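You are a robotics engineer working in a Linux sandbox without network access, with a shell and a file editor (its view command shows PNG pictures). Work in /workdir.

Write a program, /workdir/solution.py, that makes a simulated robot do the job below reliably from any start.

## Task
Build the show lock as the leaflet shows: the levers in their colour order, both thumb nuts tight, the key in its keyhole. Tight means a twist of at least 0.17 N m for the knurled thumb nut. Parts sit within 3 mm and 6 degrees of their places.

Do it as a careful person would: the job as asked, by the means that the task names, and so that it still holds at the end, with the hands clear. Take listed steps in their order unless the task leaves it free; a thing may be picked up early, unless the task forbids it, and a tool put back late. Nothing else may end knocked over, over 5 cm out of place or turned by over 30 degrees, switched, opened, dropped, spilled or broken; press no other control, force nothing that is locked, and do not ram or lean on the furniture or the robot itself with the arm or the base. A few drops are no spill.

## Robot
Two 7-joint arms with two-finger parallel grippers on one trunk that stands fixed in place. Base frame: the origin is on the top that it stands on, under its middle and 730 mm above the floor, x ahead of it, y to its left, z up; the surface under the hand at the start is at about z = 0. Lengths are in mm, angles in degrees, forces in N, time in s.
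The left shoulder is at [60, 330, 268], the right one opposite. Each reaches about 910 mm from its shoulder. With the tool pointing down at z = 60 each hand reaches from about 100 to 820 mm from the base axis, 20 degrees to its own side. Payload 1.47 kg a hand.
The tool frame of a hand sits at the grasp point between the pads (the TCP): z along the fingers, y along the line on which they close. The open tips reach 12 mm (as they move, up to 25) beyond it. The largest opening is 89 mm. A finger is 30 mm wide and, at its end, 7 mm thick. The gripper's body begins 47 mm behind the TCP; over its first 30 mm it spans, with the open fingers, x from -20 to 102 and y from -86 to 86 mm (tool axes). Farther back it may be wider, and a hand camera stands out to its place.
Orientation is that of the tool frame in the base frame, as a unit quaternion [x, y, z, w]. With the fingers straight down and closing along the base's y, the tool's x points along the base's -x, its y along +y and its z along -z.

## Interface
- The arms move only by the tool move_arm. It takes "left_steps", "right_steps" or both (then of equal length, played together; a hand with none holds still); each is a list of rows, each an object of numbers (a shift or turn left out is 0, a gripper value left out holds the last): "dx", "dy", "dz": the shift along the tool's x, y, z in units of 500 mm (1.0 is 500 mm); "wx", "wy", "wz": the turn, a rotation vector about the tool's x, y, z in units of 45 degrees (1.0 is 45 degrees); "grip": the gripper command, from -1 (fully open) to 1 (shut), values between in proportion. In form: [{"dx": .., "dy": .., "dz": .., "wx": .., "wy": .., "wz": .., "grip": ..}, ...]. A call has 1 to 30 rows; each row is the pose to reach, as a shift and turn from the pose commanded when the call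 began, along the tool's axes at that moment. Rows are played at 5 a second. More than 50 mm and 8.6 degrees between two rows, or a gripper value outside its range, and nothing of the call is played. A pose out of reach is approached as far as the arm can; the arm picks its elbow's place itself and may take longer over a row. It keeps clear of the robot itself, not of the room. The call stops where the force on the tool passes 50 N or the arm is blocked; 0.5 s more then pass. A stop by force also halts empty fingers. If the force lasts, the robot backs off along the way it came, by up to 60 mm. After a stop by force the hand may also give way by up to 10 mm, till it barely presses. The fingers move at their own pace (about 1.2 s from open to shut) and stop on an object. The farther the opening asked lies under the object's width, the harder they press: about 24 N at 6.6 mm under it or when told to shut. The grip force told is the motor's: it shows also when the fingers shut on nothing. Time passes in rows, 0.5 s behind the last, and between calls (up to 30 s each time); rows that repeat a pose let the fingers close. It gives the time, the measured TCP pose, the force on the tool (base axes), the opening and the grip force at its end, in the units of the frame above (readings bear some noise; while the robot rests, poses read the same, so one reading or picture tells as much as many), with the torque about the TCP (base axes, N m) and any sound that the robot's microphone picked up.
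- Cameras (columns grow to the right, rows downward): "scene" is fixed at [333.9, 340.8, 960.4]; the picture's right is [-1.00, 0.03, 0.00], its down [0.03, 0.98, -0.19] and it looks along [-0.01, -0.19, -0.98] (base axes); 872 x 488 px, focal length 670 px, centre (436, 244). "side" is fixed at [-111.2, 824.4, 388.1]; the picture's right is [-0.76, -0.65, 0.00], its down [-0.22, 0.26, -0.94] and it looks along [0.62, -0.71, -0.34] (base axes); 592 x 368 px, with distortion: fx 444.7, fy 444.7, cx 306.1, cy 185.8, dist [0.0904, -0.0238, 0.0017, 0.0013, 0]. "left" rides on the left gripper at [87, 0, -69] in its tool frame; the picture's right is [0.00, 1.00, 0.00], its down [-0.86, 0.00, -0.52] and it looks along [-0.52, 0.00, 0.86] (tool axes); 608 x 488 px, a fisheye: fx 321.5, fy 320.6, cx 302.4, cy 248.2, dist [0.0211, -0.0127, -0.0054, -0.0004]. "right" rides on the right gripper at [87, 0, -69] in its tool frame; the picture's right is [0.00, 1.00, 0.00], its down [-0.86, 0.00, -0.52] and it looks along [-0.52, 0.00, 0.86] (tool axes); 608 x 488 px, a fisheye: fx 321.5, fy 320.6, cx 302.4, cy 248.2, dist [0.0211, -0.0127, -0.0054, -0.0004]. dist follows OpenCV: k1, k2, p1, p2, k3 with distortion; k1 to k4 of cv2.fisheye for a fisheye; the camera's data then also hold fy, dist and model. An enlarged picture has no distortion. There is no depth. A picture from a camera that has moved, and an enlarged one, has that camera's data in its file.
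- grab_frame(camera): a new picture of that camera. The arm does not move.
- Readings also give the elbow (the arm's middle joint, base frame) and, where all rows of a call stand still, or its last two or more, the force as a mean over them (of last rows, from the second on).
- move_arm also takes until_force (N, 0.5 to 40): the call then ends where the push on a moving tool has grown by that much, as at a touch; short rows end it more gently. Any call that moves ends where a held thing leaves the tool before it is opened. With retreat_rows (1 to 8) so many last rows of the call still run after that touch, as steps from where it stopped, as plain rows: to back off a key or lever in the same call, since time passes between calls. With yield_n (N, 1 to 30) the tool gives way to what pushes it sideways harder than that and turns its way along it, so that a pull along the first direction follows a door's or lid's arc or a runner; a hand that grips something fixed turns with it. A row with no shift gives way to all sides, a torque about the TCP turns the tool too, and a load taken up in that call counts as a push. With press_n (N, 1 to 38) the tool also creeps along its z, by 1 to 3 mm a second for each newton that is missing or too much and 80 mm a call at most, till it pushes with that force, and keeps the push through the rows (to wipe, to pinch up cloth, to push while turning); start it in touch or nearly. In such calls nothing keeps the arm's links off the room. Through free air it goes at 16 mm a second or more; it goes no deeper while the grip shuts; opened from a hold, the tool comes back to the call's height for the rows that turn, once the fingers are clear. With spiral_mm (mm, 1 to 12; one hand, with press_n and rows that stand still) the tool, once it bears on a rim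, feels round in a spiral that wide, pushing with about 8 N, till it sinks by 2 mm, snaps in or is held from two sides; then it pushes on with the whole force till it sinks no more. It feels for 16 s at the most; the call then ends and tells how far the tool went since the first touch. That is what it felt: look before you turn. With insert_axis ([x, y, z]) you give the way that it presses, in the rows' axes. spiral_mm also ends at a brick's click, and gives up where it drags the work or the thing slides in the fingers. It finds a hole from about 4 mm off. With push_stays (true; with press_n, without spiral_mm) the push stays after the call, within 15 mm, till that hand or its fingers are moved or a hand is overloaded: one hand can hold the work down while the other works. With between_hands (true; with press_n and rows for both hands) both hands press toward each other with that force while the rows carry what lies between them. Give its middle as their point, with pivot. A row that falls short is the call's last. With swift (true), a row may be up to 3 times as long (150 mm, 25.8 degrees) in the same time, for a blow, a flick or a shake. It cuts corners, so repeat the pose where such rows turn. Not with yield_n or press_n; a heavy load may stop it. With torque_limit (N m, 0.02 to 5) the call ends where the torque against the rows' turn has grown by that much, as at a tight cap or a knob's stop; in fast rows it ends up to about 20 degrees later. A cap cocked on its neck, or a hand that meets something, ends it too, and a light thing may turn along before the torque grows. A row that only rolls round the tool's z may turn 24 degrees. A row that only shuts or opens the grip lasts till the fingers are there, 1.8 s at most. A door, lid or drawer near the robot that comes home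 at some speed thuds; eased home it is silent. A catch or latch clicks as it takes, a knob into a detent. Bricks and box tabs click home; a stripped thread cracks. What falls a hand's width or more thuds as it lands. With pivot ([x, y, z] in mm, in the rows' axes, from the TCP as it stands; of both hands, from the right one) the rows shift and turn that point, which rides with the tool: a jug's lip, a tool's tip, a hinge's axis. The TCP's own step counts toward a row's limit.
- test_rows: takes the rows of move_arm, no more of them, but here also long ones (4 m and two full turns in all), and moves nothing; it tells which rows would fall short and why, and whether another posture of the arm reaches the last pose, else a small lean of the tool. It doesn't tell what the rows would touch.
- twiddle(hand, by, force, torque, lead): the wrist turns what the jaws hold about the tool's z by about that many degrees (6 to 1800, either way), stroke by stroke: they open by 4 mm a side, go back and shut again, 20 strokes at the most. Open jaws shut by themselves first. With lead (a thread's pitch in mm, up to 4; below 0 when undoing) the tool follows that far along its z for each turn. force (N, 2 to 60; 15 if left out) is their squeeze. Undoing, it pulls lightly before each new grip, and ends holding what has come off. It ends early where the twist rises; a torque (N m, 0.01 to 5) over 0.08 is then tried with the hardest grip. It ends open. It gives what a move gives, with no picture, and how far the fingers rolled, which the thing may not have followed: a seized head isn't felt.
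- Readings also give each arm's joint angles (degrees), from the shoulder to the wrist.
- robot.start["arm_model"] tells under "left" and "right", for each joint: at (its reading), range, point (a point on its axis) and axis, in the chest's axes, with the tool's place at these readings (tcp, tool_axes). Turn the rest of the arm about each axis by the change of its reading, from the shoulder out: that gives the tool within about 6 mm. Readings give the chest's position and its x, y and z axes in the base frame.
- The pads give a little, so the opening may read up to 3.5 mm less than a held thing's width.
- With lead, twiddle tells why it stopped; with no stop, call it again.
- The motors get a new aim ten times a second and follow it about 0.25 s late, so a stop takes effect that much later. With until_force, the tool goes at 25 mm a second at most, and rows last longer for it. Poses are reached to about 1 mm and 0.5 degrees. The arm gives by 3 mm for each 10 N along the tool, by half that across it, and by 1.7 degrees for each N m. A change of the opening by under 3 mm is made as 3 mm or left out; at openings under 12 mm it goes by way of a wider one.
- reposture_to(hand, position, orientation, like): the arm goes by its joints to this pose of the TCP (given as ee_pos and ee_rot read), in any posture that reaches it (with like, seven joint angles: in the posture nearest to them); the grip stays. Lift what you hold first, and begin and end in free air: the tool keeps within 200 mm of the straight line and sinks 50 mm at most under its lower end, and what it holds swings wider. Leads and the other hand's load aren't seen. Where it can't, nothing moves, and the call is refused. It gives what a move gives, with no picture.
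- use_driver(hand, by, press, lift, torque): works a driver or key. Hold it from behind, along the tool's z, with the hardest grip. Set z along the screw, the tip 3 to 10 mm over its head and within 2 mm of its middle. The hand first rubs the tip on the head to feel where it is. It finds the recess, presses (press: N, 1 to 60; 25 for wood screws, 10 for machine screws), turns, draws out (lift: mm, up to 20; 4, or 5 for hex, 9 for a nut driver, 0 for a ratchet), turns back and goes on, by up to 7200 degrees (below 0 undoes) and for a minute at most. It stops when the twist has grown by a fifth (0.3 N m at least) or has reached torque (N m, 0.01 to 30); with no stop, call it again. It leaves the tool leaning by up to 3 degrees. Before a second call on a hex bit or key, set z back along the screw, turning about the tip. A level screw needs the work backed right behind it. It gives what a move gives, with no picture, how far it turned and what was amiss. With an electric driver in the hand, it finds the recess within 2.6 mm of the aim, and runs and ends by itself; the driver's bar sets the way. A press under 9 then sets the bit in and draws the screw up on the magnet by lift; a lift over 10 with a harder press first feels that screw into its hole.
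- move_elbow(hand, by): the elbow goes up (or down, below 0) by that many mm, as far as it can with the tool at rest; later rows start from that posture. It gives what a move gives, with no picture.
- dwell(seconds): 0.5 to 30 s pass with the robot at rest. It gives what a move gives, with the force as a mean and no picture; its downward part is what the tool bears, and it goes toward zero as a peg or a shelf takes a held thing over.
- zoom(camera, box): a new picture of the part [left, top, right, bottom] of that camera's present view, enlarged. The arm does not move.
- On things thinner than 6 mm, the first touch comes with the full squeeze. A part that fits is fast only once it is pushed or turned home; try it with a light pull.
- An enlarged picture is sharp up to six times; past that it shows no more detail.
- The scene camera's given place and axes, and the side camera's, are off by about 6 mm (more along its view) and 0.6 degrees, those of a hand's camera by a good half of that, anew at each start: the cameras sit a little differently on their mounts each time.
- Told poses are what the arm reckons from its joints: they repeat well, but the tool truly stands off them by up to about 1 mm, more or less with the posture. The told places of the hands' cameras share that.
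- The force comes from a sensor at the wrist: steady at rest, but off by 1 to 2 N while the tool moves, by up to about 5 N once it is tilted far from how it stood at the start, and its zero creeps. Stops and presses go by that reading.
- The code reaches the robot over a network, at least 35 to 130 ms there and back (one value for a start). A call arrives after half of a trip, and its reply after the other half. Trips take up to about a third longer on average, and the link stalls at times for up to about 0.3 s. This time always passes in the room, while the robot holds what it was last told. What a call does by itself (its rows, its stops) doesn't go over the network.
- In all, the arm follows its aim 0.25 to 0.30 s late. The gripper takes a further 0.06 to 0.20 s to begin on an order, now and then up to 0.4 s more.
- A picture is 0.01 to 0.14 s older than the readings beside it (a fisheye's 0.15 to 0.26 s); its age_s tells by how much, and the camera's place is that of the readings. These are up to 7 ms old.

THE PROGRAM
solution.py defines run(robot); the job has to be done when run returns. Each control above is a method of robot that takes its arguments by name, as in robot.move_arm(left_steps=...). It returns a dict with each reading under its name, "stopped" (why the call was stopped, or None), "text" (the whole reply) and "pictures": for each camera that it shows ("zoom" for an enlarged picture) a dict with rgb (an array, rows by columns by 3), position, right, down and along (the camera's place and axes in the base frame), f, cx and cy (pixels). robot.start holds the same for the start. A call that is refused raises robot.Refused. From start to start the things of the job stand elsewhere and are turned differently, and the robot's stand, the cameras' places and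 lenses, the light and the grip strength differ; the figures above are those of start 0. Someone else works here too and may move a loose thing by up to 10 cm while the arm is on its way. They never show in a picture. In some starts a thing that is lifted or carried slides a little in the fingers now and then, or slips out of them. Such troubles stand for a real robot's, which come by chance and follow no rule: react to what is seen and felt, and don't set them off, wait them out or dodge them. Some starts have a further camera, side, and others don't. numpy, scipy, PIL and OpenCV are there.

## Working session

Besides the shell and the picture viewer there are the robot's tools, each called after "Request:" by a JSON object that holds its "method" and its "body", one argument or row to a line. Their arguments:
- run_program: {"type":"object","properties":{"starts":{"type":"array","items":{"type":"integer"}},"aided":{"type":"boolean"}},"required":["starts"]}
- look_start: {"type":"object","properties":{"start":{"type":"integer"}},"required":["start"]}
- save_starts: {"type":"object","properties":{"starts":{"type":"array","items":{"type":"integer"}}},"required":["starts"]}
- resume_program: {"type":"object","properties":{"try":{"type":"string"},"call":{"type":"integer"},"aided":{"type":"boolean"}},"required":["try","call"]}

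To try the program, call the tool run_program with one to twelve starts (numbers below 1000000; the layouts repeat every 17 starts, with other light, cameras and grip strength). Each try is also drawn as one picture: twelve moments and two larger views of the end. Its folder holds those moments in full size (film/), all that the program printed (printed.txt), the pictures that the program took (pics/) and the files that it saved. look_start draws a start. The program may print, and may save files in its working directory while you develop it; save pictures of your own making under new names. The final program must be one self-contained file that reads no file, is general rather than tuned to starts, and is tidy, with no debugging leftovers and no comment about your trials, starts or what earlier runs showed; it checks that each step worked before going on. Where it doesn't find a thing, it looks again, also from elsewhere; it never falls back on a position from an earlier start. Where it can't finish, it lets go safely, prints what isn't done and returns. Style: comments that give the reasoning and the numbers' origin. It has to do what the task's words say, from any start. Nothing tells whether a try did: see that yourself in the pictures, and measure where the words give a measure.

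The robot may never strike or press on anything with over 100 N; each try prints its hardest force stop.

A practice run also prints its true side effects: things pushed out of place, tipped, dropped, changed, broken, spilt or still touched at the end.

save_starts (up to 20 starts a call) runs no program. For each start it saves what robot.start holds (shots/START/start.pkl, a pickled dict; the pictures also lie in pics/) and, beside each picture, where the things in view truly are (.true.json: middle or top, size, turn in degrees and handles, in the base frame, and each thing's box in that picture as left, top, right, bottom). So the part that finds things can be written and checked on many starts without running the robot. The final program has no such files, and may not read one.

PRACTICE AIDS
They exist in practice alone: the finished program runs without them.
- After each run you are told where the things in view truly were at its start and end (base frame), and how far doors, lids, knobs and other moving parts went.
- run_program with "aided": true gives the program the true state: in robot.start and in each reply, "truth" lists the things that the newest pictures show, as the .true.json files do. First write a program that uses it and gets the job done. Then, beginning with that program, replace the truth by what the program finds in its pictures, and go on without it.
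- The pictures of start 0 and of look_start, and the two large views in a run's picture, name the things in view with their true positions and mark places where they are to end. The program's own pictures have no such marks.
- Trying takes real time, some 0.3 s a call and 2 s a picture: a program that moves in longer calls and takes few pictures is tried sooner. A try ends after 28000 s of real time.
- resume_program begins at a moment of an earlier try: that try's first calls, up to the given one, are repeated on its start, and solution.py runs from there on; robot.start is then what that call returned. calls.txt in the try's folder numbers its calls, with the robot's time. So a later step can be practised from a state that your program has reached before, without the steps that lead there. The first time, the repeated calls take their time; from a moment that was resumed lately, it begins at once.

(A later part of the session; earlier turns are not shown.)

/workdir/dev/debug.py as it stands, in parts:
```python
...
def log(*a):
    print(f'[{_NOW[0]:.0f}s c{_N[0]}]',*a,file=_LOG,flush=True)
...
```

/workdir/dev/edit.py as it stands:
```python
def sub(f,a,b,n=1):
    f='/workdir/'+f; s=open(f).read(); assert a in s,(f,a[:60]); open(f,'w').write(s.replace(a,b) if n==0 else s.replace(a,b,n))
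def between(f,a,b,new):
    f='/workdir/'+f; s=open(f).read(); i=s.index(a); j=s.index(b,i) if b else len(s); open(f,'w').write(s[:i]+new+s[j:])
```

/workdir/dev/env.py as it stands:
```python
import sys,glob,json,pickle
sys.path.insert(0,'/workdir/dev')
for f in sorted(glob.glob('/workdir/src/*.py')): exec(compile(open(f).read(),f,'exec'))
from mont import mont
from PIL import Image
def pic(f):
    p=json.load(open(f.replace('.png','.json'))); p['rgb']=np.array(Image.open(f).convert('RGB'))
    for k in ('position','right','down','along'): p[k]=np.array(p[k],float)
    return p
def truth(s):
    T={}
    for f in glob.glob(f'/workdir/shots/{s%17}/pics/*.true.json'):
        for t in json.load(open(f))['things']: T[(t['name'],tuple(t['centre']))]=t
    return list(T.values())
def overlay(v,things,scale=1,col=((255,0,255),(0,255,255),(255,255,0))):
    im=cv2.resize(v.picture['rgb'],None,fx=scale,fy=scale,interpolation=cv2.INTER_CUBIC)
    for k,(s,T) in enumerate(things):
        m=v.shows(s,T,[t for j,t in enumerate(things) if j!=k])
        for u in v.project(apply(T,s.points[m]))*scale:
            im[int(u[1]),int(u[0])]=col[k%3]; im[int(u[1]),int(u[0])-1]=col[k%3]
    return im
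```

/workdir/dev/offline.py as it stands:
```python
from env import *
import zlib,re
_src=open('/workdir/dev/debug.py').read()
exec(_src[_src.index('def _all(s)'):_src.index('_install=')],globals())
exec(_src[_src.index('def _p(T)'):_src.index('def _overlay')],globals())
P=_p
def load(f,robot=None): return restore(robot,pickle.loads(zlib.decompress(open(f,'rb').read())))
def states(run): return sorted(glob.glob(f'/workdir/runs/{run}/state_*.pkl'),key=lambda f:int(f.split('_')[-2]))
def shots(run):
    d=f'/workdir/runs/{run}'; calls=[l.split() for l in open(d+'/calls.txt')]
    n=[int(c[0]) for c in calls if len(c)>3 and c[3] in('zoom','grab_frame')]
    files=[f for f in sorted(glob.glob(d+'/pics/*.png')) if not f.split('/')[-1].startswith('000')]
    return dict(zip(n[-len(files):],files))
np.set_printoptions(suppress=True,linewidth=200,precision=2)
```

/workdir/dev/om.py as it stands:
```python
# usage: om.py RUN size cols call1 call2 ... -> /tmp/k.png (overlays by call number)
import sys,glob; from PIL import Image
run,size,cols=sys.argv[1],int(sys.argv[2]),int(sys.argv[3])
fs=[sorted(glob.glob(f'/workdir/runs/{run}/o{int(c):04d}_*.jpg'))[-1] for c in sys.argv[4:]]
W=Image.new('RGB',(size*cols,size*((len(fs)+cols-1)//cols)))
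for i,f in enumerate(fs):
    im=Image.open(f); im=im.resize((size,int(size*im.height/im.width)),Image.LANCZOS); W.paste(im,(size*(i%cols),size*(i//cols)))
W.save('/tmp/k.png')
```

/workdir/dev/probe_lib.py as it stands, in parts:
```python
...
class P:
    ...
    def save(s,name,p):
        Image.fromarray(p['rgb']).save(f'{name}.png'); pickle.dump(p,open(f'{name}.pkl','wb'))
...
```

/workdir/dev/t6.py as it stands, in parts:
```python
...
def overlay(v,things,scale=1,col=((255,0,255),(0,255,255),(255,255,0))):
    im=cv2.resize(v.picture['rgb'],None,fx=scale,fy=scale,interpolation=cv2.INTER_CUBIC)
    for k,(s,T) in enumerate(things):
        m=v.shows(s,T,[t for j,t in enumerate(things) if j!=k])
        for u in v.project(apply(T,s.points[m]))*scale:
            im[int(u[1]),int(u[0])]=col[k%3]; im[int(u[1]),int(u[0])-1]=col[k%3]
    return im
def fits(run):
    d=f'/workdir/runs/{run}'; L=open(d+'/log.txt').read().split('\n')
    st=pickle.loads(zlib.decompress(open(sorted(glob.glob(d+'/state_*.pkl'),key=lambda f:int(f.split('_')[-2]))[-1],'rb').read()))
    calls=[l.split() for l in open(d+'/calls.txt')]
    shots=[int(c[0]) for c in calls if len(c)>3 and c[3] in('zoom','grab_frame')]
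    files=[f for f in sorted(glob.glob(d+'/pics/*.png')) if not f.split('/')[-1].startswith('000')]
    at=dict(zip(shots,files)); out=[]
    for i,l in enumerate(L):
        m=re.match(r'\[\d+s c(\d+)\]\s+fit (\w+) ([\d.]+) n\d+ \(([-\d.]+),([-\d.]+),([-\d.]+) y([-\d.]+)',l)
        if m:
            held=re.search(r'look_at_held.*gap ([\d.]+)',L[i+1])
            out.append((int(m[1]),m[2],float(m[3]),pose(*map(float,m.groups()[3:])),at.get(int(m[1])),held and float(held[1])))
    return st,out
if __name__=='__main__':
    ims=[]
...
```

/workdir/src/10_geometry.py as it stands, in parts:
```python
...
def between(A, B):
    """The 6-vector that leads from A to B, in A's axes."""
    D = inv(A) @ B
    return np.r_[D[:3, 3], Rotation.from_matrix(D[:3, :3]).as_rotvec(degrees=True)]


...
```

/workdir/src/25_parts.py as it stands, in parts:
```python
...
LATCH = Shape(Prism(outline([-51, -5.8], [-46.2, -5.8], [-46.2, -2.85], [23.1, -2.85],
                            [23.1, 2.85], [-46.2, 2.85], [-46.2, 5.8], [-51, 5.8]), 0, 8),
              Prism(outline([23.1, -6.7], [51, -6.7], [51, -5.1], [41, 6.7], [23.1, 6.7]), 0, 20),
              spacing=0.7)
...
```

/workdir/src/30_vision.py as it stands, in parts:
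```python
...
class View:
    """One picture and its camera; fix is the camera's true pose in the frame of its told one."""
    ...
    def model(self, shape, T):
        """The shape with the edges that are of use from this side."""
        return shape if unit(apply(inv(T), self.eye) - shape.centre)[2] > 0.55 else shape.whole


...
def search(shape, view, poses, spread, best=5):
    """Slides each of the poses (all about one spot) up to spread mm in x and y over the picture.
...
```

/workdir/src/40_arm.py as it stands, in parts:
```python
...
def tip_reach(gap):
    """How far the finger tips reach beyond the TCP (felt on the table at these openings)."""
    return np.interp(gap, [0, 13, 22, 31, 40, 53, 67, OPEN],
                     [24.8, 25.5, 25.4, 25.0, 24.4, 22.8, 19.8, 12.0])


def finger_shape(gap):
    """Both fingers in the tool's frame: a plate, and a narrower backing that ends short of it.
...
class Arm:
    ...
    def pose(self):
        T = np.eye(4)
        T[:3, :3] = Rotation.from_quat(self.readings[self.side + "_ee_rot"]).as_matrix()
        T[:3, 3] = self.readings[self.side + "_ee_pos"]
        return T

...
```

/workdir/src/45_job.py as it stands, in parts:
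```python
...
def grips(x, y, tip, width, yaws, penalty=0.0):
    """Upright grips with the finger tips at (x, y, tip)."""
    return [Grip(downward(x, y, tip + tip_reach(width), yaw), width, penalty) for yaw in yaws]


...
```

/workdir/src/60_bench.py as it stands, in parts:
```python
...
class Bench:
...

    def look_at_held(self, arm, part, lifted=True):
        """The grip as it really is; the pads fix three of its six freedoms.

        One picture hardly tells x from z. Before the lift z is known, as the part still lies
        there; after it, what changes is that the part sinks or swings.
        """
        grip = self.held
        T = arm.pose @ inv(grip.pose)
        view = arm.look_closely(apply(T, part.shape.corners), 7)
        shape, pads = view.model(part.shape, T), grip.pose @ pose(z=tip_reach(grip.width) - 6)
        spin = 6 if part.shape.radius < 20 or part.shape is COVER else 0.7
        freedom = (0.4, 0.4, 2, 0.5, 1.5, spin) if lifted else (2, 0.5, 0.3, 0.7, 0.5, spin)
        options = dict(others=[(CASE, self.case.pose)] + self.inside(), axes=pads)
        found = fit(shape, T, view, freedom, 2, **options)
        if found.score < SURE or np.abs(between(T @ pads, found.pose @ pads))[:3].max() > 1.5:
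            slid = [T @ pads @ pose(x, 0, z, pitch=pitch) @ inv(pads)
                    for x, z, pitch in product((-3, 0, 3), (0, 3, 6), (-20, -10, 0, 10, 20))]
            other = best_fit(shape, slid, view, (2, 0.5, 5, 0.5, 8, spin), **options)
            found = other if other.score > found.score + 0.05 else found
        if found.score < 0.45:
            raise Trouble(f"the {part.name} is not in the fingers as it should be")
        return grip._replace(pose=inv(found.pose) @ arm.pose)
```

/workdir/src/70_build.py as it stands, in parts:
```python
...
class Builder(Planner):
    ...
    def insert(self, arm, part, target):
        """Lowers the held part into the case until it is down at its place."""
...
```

```bash
cd /workdir && for r in 014_start3 014_start8 014_start14 014_start2; do echo $r; grep -h "fit CASE" runs/$r/log.txt | sed 's/.*fit CASE //' | awk '{printf "%s%s%s%s ",$1,$2,$3,$4; if(NR%6==0)print ""}' | cut -c1-230 | head -14; echo; grep calibrate runs/$r/log.txt | cut -c1-150; done; python3 dev/om.py 014_start8 600 3 290 291 285; tail -5 runs/014_start8/printed.txt
```

```text
014_start3
0.96(223.7,150.6,-4.1y-7.4l0.2) 0.97(220.6,148.6,-4.1y-7.4l0.1) 0.97(217.1,151.8,-4.4y-7.4l0.2) 0.99(219.3,155.0,-3.9y-7.4l0.2) 1.00(222.1,155.1,-3.7y-7.4l0.1) 0.98(220.5,151.7,-0.4y-7.5l0.2) 
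0.96(220.5,151.9,-0.4y-7.5l0.1) 0.98(220.3,151.7,-0.4y-7.4l0.2) 0.99(215.0,154.6,7.7y-7.5l0.2) 0.93(220.3,158.3,7.6y-7.4l0.2) 0.98(226.5,154.3,8.3y-7.5l0.3) 0.95(224.6,148.2,8.0y-7.5l0.3) 
0.99(218.0,147.3,8.2y-7.4l0.3) 0.88(220.5,152.2,-0.0y-7.5l0.3) 0.92(220.6,152.4,-0.1y-7.6l0.3) 0.81(220.4,152.3,-0.4y-7.4l0.0) 0.96(220.5,152.8,0.1y-7.5l0.2) 0.97(220.8,152.8,0.2y-7.4l0.2) 
0.87(220.2,153.0,-0.2y-7.5l0.4) 0.90(220.2,152.5,0.5y-7.6l0.5) 0.87(220.6,152.4,0.3y-7.4l0.3) 0.82(220.4,152.5,0.1y-7.4l0.3) 0.91(220.3,152.3,0.1y-7.5l0.1) 0.92(220.6,152.0,0.1y-7.4l0.2) 
0.83(220.4,152.0,0.2y-7.4l0.1) 0.94(220.7,152.1,0.2y-7.5l0.0) 0.93(220.6,151.9,0.1y-7.4l0.2) 0.83(220.4,152.2,0.0y-7.4l0.2) 0.93(220.2,151.5,-0.4y-7.5l0.2) 0.97(220.4,151.6,-0.3y-7.5l0.1) 
0.93(220.1,151.6,-0.1y-7.5l0.2) 0.90(220.3,152.1,0.3y-7.5l0.2) 0.88(220.7,152.1,-0.0y-7.5l0.1) 0.86(220.6,152.1,0.2y-7.4l0.1) 0.94(220.3,151.7,-0.5y-7.5l0.2) 0.97(220.3,151.7,-0.6y-7.5l0.1) 
0.93(220.3,151.5,-0.3y-7.5l0.2) 0.83(220.8,152.0,-0.2y-7.6l0.1) 0.93(220.7,151.9,-0.2y-7.5l0.2) 0.86(220.8,152.2,-0.3y-7.6l0.2) 0.98(221.1,152.1,-0.3y-7.4l0.5) 0.96(221.0,151.8,-0.4y-7.4l0.1) 
0.94(220.5,152.3,0.7y-7.5l0.3) 0.76(220.9,152.8,-0.4y-7.5l0.1) 0.76(221.1,152.3,-0.4y-7.6l0.1) 0.94(221.2,151.9,-0.1y-7.7l0.2) 0.96(221.1,152.1,-0.2y-7.3l0.1) 0.96(220.9,152.3,-0.2y-7.5l0.2) 
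0.99(220.8,151.7,0.1y-7.8l0.1) 1.00(220.7,152.5,0.2y-7.7l0.3) 0.92(220.6,152.6,-0.3y-7.7l0.2) 0.95(220.8,152.2,0.1y-7.7l0.2) 

[42s c26] calibrate left fix [-2.23 -1.08 -4.4  -0.14 -0.11  0.  ] case (220.6,152.0,-0.0 y-7.5 l0.0)
[229s c144] calibrate right fix [-4.56 -0.17  8.64 -0.24  0.04  0.07] case (220.8,152.5,0.1 y-7.5 l0.0)
014_start8
0.99(273.5,132.6,4.7y-90.0l0.1) 0.96(275.4,134.2,4.3y-90.1l0.3) 0.95(277.8,132.7,4.3y-90.1l0.3) 0.97(277.1,129.3,4.6y-90.1l0.0) 0.99(274.9,129.2,4.4y-90.0l0.1) 0.99(277.8,133.0,-5.4y-90.0l0.2) 
0.86(278.4,129.9,-5.5y-90.0l0.3) 0.99(274.5,128.0,-5.5y-89.9l0.4) 0.98(272.2,130.8,-5.4y-90.0l0.4) 0.68(275.3,131.7,-1.0y-90.1l1.4) 0.17(168.5,98.3,4.2y-90.0l0.1) 0.16(171.1,98.1,0.6y-84.4l0.0) 
0.23(166.9,119.3,4.1y-88.2l0.3) 0.17(173.9,119.7,4.6y-80.2l0.2) 0.27(163.4,168.4,-2.7y-89.8l0.1) 0.22(164.1,166.1,-1.2y-86.3l0.2) 0.43(274.0,98.3,-4.3y-90.1l0.4) 0.29(276.8,97.8,0.3y-86.1l0.1) 
0.81(274.1,132.5,-4.5y-90.0l0.3) 0.43(273.3,130.9,-1.3y-94.6l0.2) 0.40(274.1,178.7,-4.0y-90.1l0.3) 0.25(276.8,178.0,0.6y-94.3l0.1) 0.21(387.5,22.5,-2.5y-169.7l0.0) 0.23(390.3,19.3,-0.9y-164.9l0.2) 
0.40(320.6,132.8,-5.5y-90.2l0.3) 0.24(324.6,129.8,-4.5y-94.2l0.2) 0.24(384.3,178.7,0.8y-170.7l0.1) 0.26(386.0,176.0,-1.9y-164.1l0.3) 0.94(273.5,132.8,-5.2y-90.0l0.3) 0.99(277.6,133.0,-5.5y-90.0l0.3) 
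0.87(278.6,130.1,-5.4y-90.0l0.3) 0.99(274.6,128.1,-5.5y-89.9l0.4) 0.97(272.4,130.4,-5.0y-90.0l0.4) 0.92(273.6,133.7,-5.4y-90.0l0.4) 0.97(275.4,130.9,-0.4y-90.1l0.2) 0.99(276.0,131.1,-0.2y-90.2l0.1) 
0.98(275.7,131.1,-0.4y-90.1l0.3) 0.87(275.3,131.1,0.1y-90.1l0.2) 0.88(275.2,131.4,-0.1y-90.2l0.3) 0.75(275.6,131.1,0.2y-90.0l0.2) 0.91(275.4,131.0,-0.1y-90.1l0.1) 0.90(275.4,131.2,-0.2y-90.1l0.1) 
0.89(275.5,131.0,-0.2y-90.1l0.1) 0.80(275.3,131.1,-0.3y-90.2l0.2) 0.78(274.9,130.8,-0.3y-90.1l0.4) 0.75(274.9,130.3,-0.7y-90.0l0.4) 0.76(274.9,130.4,-0.7y-90.0l0.4) 0.75(274.9,130.5,-0.7y-90.0l0.3) 
0.76(274.8,130.4,-0.6y-90.0l0.4) 0.78(275.0,130.9,-0.4y-90.0l0.4) 0.75(274.7,130.3,-0.7y-90.0l0.5) 0.76(274.8,130.3,-0.8y-90.0l0.4) 0.77(274.8,130.3,-0.6y-90.0l0.4) 0.79(274.7,130.4,-0.7y-90.1l0.4) 
0.78(275.0,130.5,-0.7y-90.0l0.4) 0.82(274.7,130.5,-0.7y-90.1l0.4) 0.79(275.0,130.8,-0.6y-90.1l0.4) 0.77(274.6,130.3,-0.6y-90.0l0.4) 0.79(274.8,130.4,-0.6y-90.0l0.4) 0.77(274.8,130.3,-0.7y-90.1l0.4) 
0.79(274.9,130.3,-0.4y-90.1l0.4) 0.78(275.1,130.5,-0.5y-90.0l0.4) 0.80(274.8,130.3,-0.7y-90.0l0.5) 0.81(275.0,130.7,-0.4y-90.1l0.4) 0.76(274.9,130.5,-0.6y-90.0l0.5) 0.77(275.1,130.5,-0.9y-90.0l0.4) 
0.76(275.0,130.5,-0.8y-90.0l0.4) 0.77(274.8,130.6,-0.4y-90.0l0.5) 0.75(275.0,130.6,-0.9y-90.0l0.4) 0.79(274.7,130.3,-0.5y-90.1l0.5) 0.79(275.1,130.8,-0.4y-90.1l0.4) 0.77(274.9,130.3,-0.6y-90.0l0.4) 
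0.78(274.7,130.5,-0.6y-90.1l0.5) 0.78(274.9,130.3,-0.8y-90.0l0.4) 0.77(274.8,130.5,-0.3y-90.0l0.5) 0.78(274.8,130.2,-0.6y-90.0l0.4) 0.80(274.9,130.4,-0.4y-90.0l0.5) 0.78(275.0,130.8,-0.1y-90.1l0.4) 
0.76(274.6,130.3,-0.4y-90.1l0.4) 0.80(274.8,130.5,-0.6y-90.0l0.4) 0.79(275.0,130.5,-0.8y-90.0l0.4) 0.73(274.9,131.1,-0.3y-90.2l0.4) 0.95(275.5,131.0,-0.2y-90.1l0.2) 0.97(275.8,131.1,-0.2y-90.1l0.2) 

[39s c26] calibrate left fix [ 2.08  0.08  4.5   0.11  0.03 -0.03] case (275.7,131.7,0.1 y-90.0 l0.1)
[213s c136] calibrate TROUBLE the right camera could not be calibrated on the case
[261s c163] calibrate right fix [-0.7   0.71 -5.84  0.31 -0.1   0.11] case (275.4,131.2,-0.1 y-90.1 l0.1)
014_start14
0.98(347.0,192.0,6.3y-90.5l0.1) 0.92(349.0,193.5,6.2y-90.5l0.1) 0.91(350.6,192.1,6.3y-90.5l0.4) 0.98(350.1,189.5,6.4y-90.5l0.1) 1.00(348.7,189.0,6.4y-90.5l0.2) 0.99(347.8,191.3,-2.3y-90.9l0.2) 
0.93(348.6,191.9,-2.8y-90.8l0.2) 0.98(349.7,191.7,-2.7y-90.8l0.2) 0.98(349.7,190.5,-2.5y-90.8l0.1) 0.92(348.6,189.9,-2.3y-90.9l0.2) 0.96(348.9,191.1,-0.3y-90.8l0.2) 0.99(349.2,190.9,-0.1y-90.9l0.0) 
0.95(349.0,190.9,-0.1y-90.9l0.1) 0.96(349.1,191.1,-0.2y-90.9l0.1) 0.99(349.1,191.0,-0.0y-90.9l0.1) 0.99(348.9,190.9,0.1y-90.9l0.1) 0.99(348.9,191.0,0.0y-90.9l0.1) 0.96(348.9,191.2,-0.6y-90.8l0.2) 
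0.96(349.2,191.0,-0.2y-90.9l0.2) 0.98(348.9,191.1,-0.1y-90.9l0.1) 0.98(349.2,191.0,-0.1y-90.9l0.2) 0.99(348.9,190.7,-0.1y-90.9l0.1) 0.95(349.0,190.9,0.1y-90.9l0.1) 0.99(349.1,191.1,-0.1y-90.9l0.1) 
0.95(348.8,191.0,-0.5y-90.8l0.3) 0.99(349.0,190.9,0.1y-90.9l0.1) 0.95(348.9,191.1,-0.1y-90.9l0.1) 0.98(349.2,191.1,-0.2y-90.9l0.1) 0.99(349.2,190.8,0.0y-90.9l0.1) 0.99(349.2,190.6,-0.1y-90.9l0.1) 
0.94(349.0,191.2,-0.4y-90.8l0.2) 0.99(349.3,191.0,0.1y-90.9l0.1) 0.97(349.2,191.1,-0.2y-90.9l0.1) 0.99(349.0,191.0,-0.2y-90.9l0.2) 0.95(349.4,191.0,-0.2y-90.9l0.1) 0.94(349.2,190.9,-0.3y-90.9l0.1) 
0.94(349.2,190.8,-0.1y-90.8l0.0) 0.99(349.3,191.1,-0.0y-90.9l0.1) 0.99(349.1,190.8,-0.2y-90.9l0.1) 0.99(349.4,191.1,0.0y-90.9l0.1) 0.99(349.0,190.9,-0.1y-90.8l0.1) 0.97(349.1,190.9,-0.2y-90.9l0.1) 
0.99(349.2,191.0,-0.2y-90.9l0.1) 0.94(349.1,191.3,-0.3y-90.8l0.3) 0.99(348.9,191.0,-0.2y-90.8l0.1) 0.99(348.9,191.0,-0.1y-90.9l0.0) 0.99(349.0,190.9,-0.1y-91.0l0.1) 0.99(349.1,190.9,-0.1y-91.0l0.1) 
0.98(349.0,191.0,-0.1y-91.0l0.1) 0.99(349.1,191.0,-0.1y-91.0l0.1) 0.96(348.8,191.2,-0.3y-90.9l0.2) 0.99(348.8,191.0,-0.1y-91.0l0.1) 0.98(348.9,191.1,-0.1y-91.0l0.1) 0.99(349.0,191.0,-0.1y-91.0l0.1) 
0.99(348.9,191.2,-0.0y-91.0l0.1) 0.99(349.1,190.7,0.0y-91.0l0.1) 1.00(348.9,191.2,-0.1y-91.0l0.1) 

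[41s c27] calibrate left fix [ 1.9  -0.19  6.3   0.14 -0.07  0.26] case (349.1,191.4,0.1 y-90.8 l0.1)
[152s c95] calibrate right fix [ 0.32  2.03 -1.89  0.06 -0.15 -0.02] case (348.9,191.1,-0.1 y-90.9 l0.0)
014_start2
0.98(331.6,170.0,-1.7y-92.4l0.4) 0.96(330.4,164.2,-1.9y-92.4l0.2) 0.90(323.4,164.2,-2.2y-92.5l0.4) 0.98(322.0,169.8,-1.6y-92.4l0.5) 1.00(324.9,173.1,-1.7y-92.4l0.5) 1.00(325.8,168.9,-1.8y-91.9l0.4) 
0.84(328.6,169.2,-2.4y-91.9l0.3) 0.98(327.9,166.6,-2.0y-91.9l0.1) 0.98(326.1,166.1,-2.0y-91.9l0.2) 0.93(325.6,166.8,-1.8y-91.9l0.4) 0.92(326.7,167.9,-0.3y-92.5l0.3) 0.93(327.3,168.1,0.1y-92.6l0.1) 
0.99(327.0,168.2,-0.2y-92.5l0.1) 0.99(326.9,168.2,-0.0y-92.6l0.0) 0.96(327.2,168.1,-0.4y-92.6l0.1) 0.88(327.0,167.7,-0.1y-92.4l0.4) 0.86(326.7,168.0,-0.1y-92.4l0.4) 0.82(326.8,168.3,-0.5y-92.4l0.3) 
0.92(327.1,167.8,-0.3y-92.6l0.2) 0.89(326.9,167.7,-0.1y-92.5l0.1) 0.76(327.2,167.9,0.0y-92.5l0.2) 

[41s c26] calibrate left fix [-3.96 -0.23 -1.8  -0.11 -0.26 -0.25] case (326.7,168.0,-0.0 y-92.3 l0.2)
[142s c92] calibrate right fix [-1.22 -0.39 -1.86 -0.28 -0.14  0.61] case (326.8,167.9,-0.0 y-92.5 l0.1)
  File "solution.py", line 1679, in persist
    raise Trouble(f"{ATTEMPTS} attempts at the {part.name} have failed")
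<run_path>.Trouble: 10 attempts at the nut have failed

real 1576 s, cpu 88
```

View /tmp/k.png

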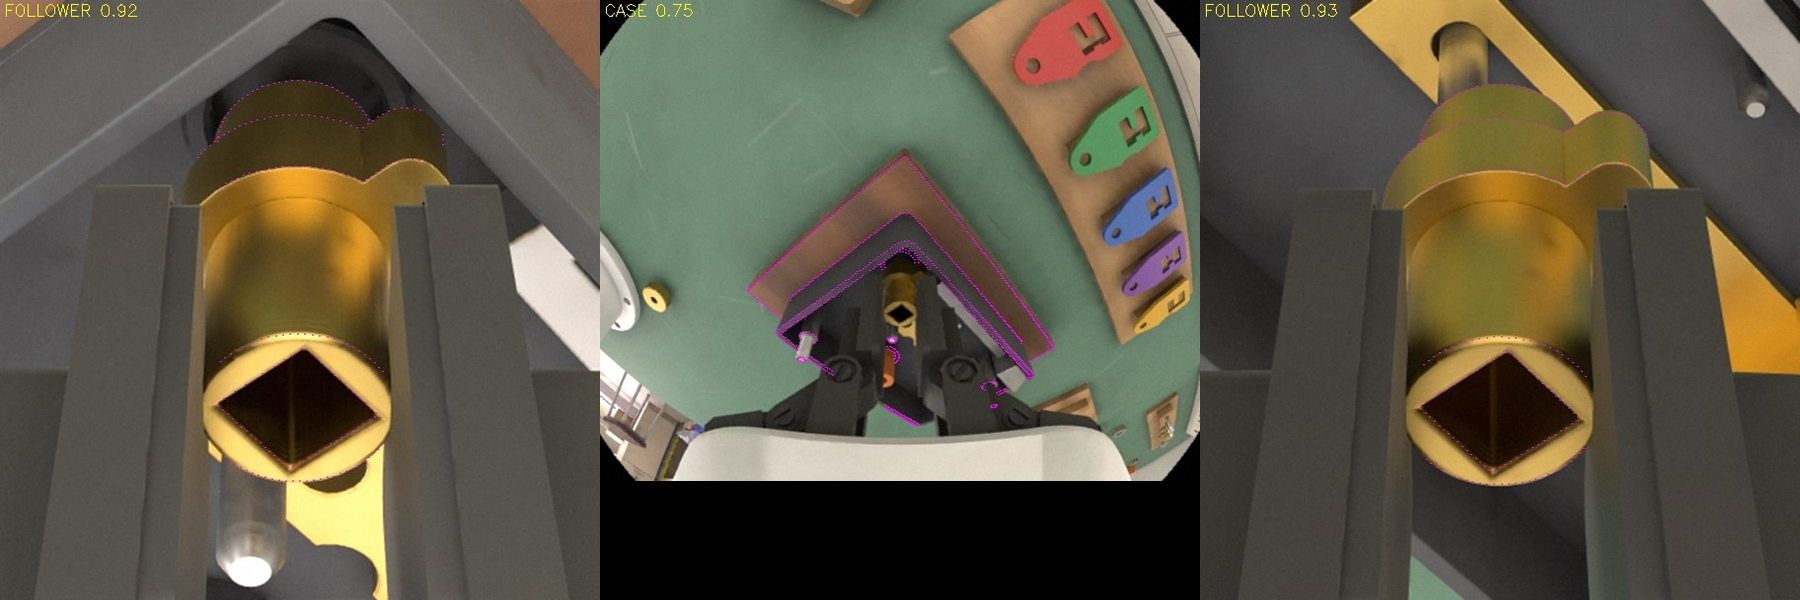

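```bash
cd /workdir
cat > dev/t9.py <<'E'
from offline import *
import time,sys
class FakeArm:
    def __init__(s,arm,p,gap):
        s.p=p; s.gap=gap; s.fix=arm.fix; s.pose=View(p).told@inv(arm.mount)
    def look_closely(s,*a): s.v=View(s.p,s.fix,[(finger_shape(s.gap),s.pose)]); return s.v
def episodes(run):
    L=open(f'/workdir/runs/{run}/log.txt').read().split('\n'); at=shots(run); S=states(run); last=load(S[-1]); eps=[]; T=None
    for i,l in enumerate(L):
        c=re.match(r'\[\d+s c(\d+)\]',l)
        if not c: continue
        c=int(c[1])
        m=re.search(r'plan === (\w+).*? (left|right) cost',l)
        if m:
            b=load([f for f in S if int(f.split('_')[-2])<=c][-1]); part=[p for p in b.parts if p.name.startswith(m[1]) and not p.seated][0]
            ep=dict(b=b,part=part,arm=getattr(last,m[2]),looks=[],run=run); eps.append(ep); continue
        if not eps: continue
        m=re.search(r'fit (\w+) ([\d.]+) \(([-\d.]+),([-\d.]+),([-\d.]+) y([-\d.]+)',l)
        if m and not ep['looks'] and 'look_at_held' not in L[i+1]+L[i+2] and m[1]!='BLOCK' and m[1]!='CASE': ep['T']=pose(*map(float,m.groups()[2:])); ep['hover']=c
        m=re.search(r'look_at_held .* gap ([\d.]+)',l)
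        if m and 'T' in ep: ep['looks'].append((c,at[c],float(m[1])))
    return [e for e in eps if e['looks']]
def replay(ep,n=99,ims=None):
    b,part=ep['b'],ep['part']; out=[]
    for k,(c,f,gap) in enumerate(ep['looks'][:n]):
        a=FakeArm(ep['arm'],pic(f),gap)
        if k==0: first=b.held=part.grips[0]._replace(pose=inv(ep['T'])@a.pose)
        SC.clear()
        try: b.held=b.look_at_held(a,part,lifted=k>0)
        except Trouble: out.append('LOST'); continue
        d=between(b.held.pose@inv(first.pose)@first.pose,first.pose); d=between(inv(first.pose)@first.pose@inv(first.pose),inv(b.held.pose))
        pads=first.pose@pose(z=tip_reach(first.width)-6); d=between(inv(first.pose)@pads,inv(b.held.pose)@pads)
        out.append(f"{'/'.join(f'{s:.2f}' for s in SC)}[{d[0]:.1f} {d[1]:.1f} {d[2]:.1f} p{d[4]:.1f}]")
        if ims is not None:
            T=a.pose@inv(b.held.pose); ims.append(overlay(a.v,[(a.v.model(part.shape,T),T)]))
    return out
SC=[]; _f,_b=fit,best_fit; dep=[0]
def fit(*a,**k):
    r=_f(*a,**k)
    if not dep[0]: SC.append(r.score)
    return r
def best_fit(*a,**k):
    dep[0]=1; r=_b(*a,**k); dep[0]=0; SC.append(r.score); return r
if __name__=='__main__':
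    for run in sys.argv[2:]:
        for ep in episodes('014_start'+run):
            if sys.argv[1] in('all',ep['part'].name.split()[0]): print(run,ep['part'].name[:5],ep['looks'][0][0],' '.join(replay(ep,4)))
E
cd dev && time python3 t9.py latch 14 2 8 3 1
```

```text
14 latch 107 [0.3 -0.0 0.2 p-0.0] [4.5 -0.1 -3.3 p2.7] [4.4 -0.1 -3.4 p2.5] [4.5 -0.1 -3.4 p3.5]
14 latch 214 [-0.4 0.6 0.3 p-0.3] [3.7 0.3 -3.2 p4.5] [3.7 0.4 -3.1 p4.7] [3.9 0.5 -3.3 p3.6]
14 latch 287 [0.3 -0.1 -0.2 p2.3] [-0.3 0.6 0.7 p2.7] [-0.3 0.6 0.8 p2.8] [2.0 0.5 -1.3 p5.6]
14 latch 361 [-0.1 -0.2 0.3 p-0.3] [-0.0 -0.1 0.4 p-0.2] [2.7 -0.2 -2.0 p1.5] [3.0 -0.2 -2.2 p3.2]
14 latch 430 [-4.0 0.5 3.9 p-2.5] [-3.9 0.5 4.1 p-2.1]
14 latch 453 [-0.1 -0.3 0.3 p2.2] [-0.5 -0.4 0.6 p1.9] [-0.5 -0.2 0.7 p2.2] [2.2 -0.0 -1.4 p5.7]
14 latch 535 [-0.4 -0.0 0.3 p-0.2] [-1.0 0.1 0.8 p-0.7] [1.3 -0.1 -0.8 p3.7] [1.6 0.1 -1.0 p4.1]
14 latch 611 [2.3 -0.3 -1.8 p0.8] [2.5 -0.2 -2.0 p0.8] [2.7 -0.2 -1.9 p1.5] [2.9 -0.2 -2.2 p3.2]
2 latch 107 LOST
2 latch 129 LOST LOST [0.0 0.1 5.1 p9.8] LOST
8 latch 178 [0.1 -0.0 0.2 p0.1] [1.2 -0.0 -0.3 p3.5] [1.4 -0.1 -0.7 p3.3]
3 latch 98 [1.2 -0.0 0.1 p0.3] [0.4 0.3 0.8 p-0.6] [0.4 0.4 0.9 p-0.4]
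1 latch 107 [0.1 -0.0 -0.0 p-0.1]
1 latch 129 [-0.2 0.3 0.2 p-0.0] [-0.0 0.1 0.0 p-0.3] [-0.0 0.1 0.1 p-0.2]
real	0m13.548s
user	0m13.111s
sys	0m0.393s
```

```bash
cd /workdir/dev && python3 - <<'E'
import re
s=open('t9.py').read()
s=s.replace("if __name__","import env; env.fit,env.best_fit=fit,best_fit\nif __name__")
open('t9.py','w').write(s)
E
cat > /tmp/a.py <<'E'
import sys; sys.path.insert(0,'/workdir/dev')
from t9 import *
ims=[]
for run,i in (('14',0),('8',0),('2',1)):
    ep=[e for e in episodes('014_start'+run) if e['part'].shape is LATCH][i]
    print(ep['hover'],P(ep['T']),[l[0] for l in ep['looks']])
    c,f,gap=ep['looks'][0]; a=FakeArm(ep['arm'],pic(f),gap); g=inv(ep['T'])@a.pose; print(between(ep['part'].grips[0].pose,g))
    for c,f,gap in ep['looks'][:2]:
        a=FakeArm(ep['arm'],pic(f),gap); v=a.look_closely(); T=a.pose@inv(g); ims.append(overlay(v,[(v.model(LATCH,T),T)]))
Image.fromarray(np.vstack([np.hstack(ims[0::2]),np.hstack(ims[1::2])])).save('/tmp/k.png')
E
python3 /tmp/a.py
```

```text
102 (226.7,334.0,-0.4 y-33.6 l0.0) [107, 111, 116, 123, 130, 137, 145, 153]
[-0.2  -0.47  0.36  0.14 -0.15 -0.3 ]
170 (218.4,338.5,-0.3 y-66.7 l0.0) [178, 182, 187]
[-1.18 -0.1   0.22 -0.05 -0.05 -0.35]
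124 (199.1,260.8,-0.5 y-60.4 l0.0) [129, 133, 138, 149, 159]
[-102.99    1.9  -249.25   18.08   23.81  -72.37]Traceback (most recent call last):
  File "/tmp/a.py", line 10, in <module>
    Image.fromarray(np.vstack([np.hstack(ims[0::2]),np.hstack(ims[1::2])])).save('/tmp/k.png')
                                                    ~~~~~~~~~^^^^^^^^^^^
    return _nx.concatenate(arrs, 1, dtype=dtype, casting=casting)
           ~~~~~~~~~~~~~~~^^^^^^^^^^^^^^^^^^^^^^^^^^^^^^^^^^^^^^^
ValueError: all the input array dimensions except for the concatenation axis must match exactly, but along dimension 0, the array at index 0 has size 608 and the array at index 2 has size 488
```

View /tmp/k.png

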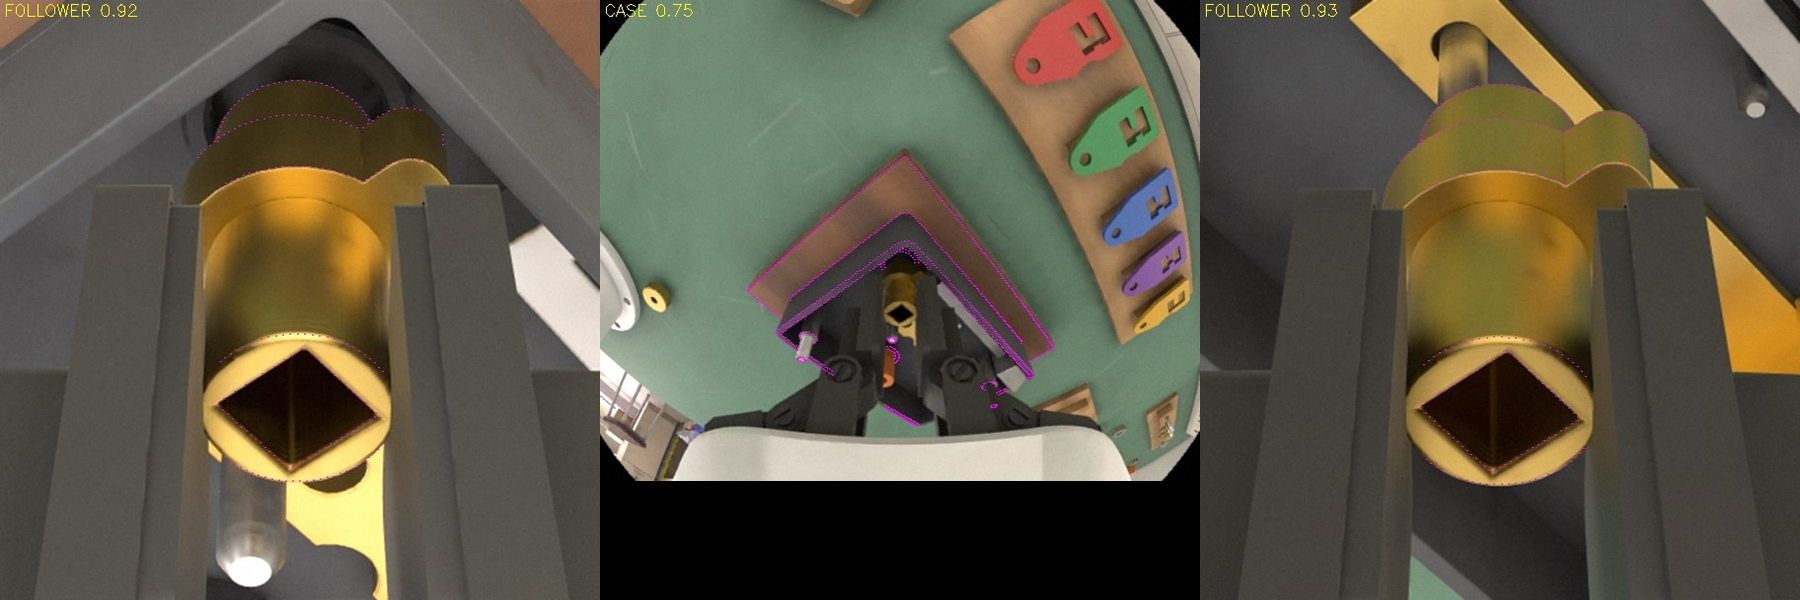

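```bash
cd /workdir/runs; for r in 014_start2 014_start14 014_start8 014_start3; do ls $r/pics/*.png | wc -l; grep -c "zoom\|grab_frame" $r/calls.txt; ls $r/pics/*.png | sed -n '4,7p;$p'; done; head -5 014_start2/calls.txt; du -sh /workdir/runs; df -h /workdir | tail -1
```

```text
321
317
014_start2/pics/000_side.png
014_start2/pics/007_left.png
014_start2/pics/008_zoom.png
014_start2/pics/013_zoom.png
014_start2/pics/999_left.png
161
157
014_start14/pics/000_side.png
014_start14/pics/008_left.png
014_start14/pics/009_zoom.png
014_start14/pics/014_zoom.png
014_start14/pics/714_right.png
234
230
014_start8/pics/000_side.png
014_start8/pics/007_left.png
014_start8/pics/008_zoom.png
014_start8/pics/013_zoom.png
014_start8/pics/964_zoom.png
158
154
014_start3/pics/000_side.png
014_start3/pics/007_left.png
014_start3/pics/008_zoom.png
014_start3/pics/013_zoom.png
014_start3/pics/604_zoom.png
1 6.3 s move_arm
2 6.4 s test_rows
3 11.4 s move_arm
4 12.5 s dwell
5 12.6 s grab_frame
1.1G	/workdir/runs
/dev/vda        252G  2.5G   79G   4% /
```

```bash
cd /workdir/dev && python3 - <<'E'
from edit import *
sub('dev/offline.py',"sorted(glob.glob(d+'/pics/*.png'))","sorted(glob.glob(d+'/pics/*.png'),key=lambda f:int(f.split('/')[-1].split('_')[0]))")
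E
python3 /tmp/a.py
```

```text
102 (226.7,334.0,-0.4 y-33.6 l0.0) [107, 111, 116, 123, 130, 137, 145, 153]
[-0.2  -0.47  0.36  0.14 -0.15 -0.3 ]
170 (218.4,338.5,-0.3 y-66.7 l0.0) [178, 182, 187]
[-1.18 -0.1   0.22 -0.05 -0.05 -0.35]
124 (199.1,260.8,-0.5 y-60.4 l0.0) [129, 133, 138, 149, 159]
[-0.43 -0.41 -0.21 -0.05  0.08 -0.28]
```

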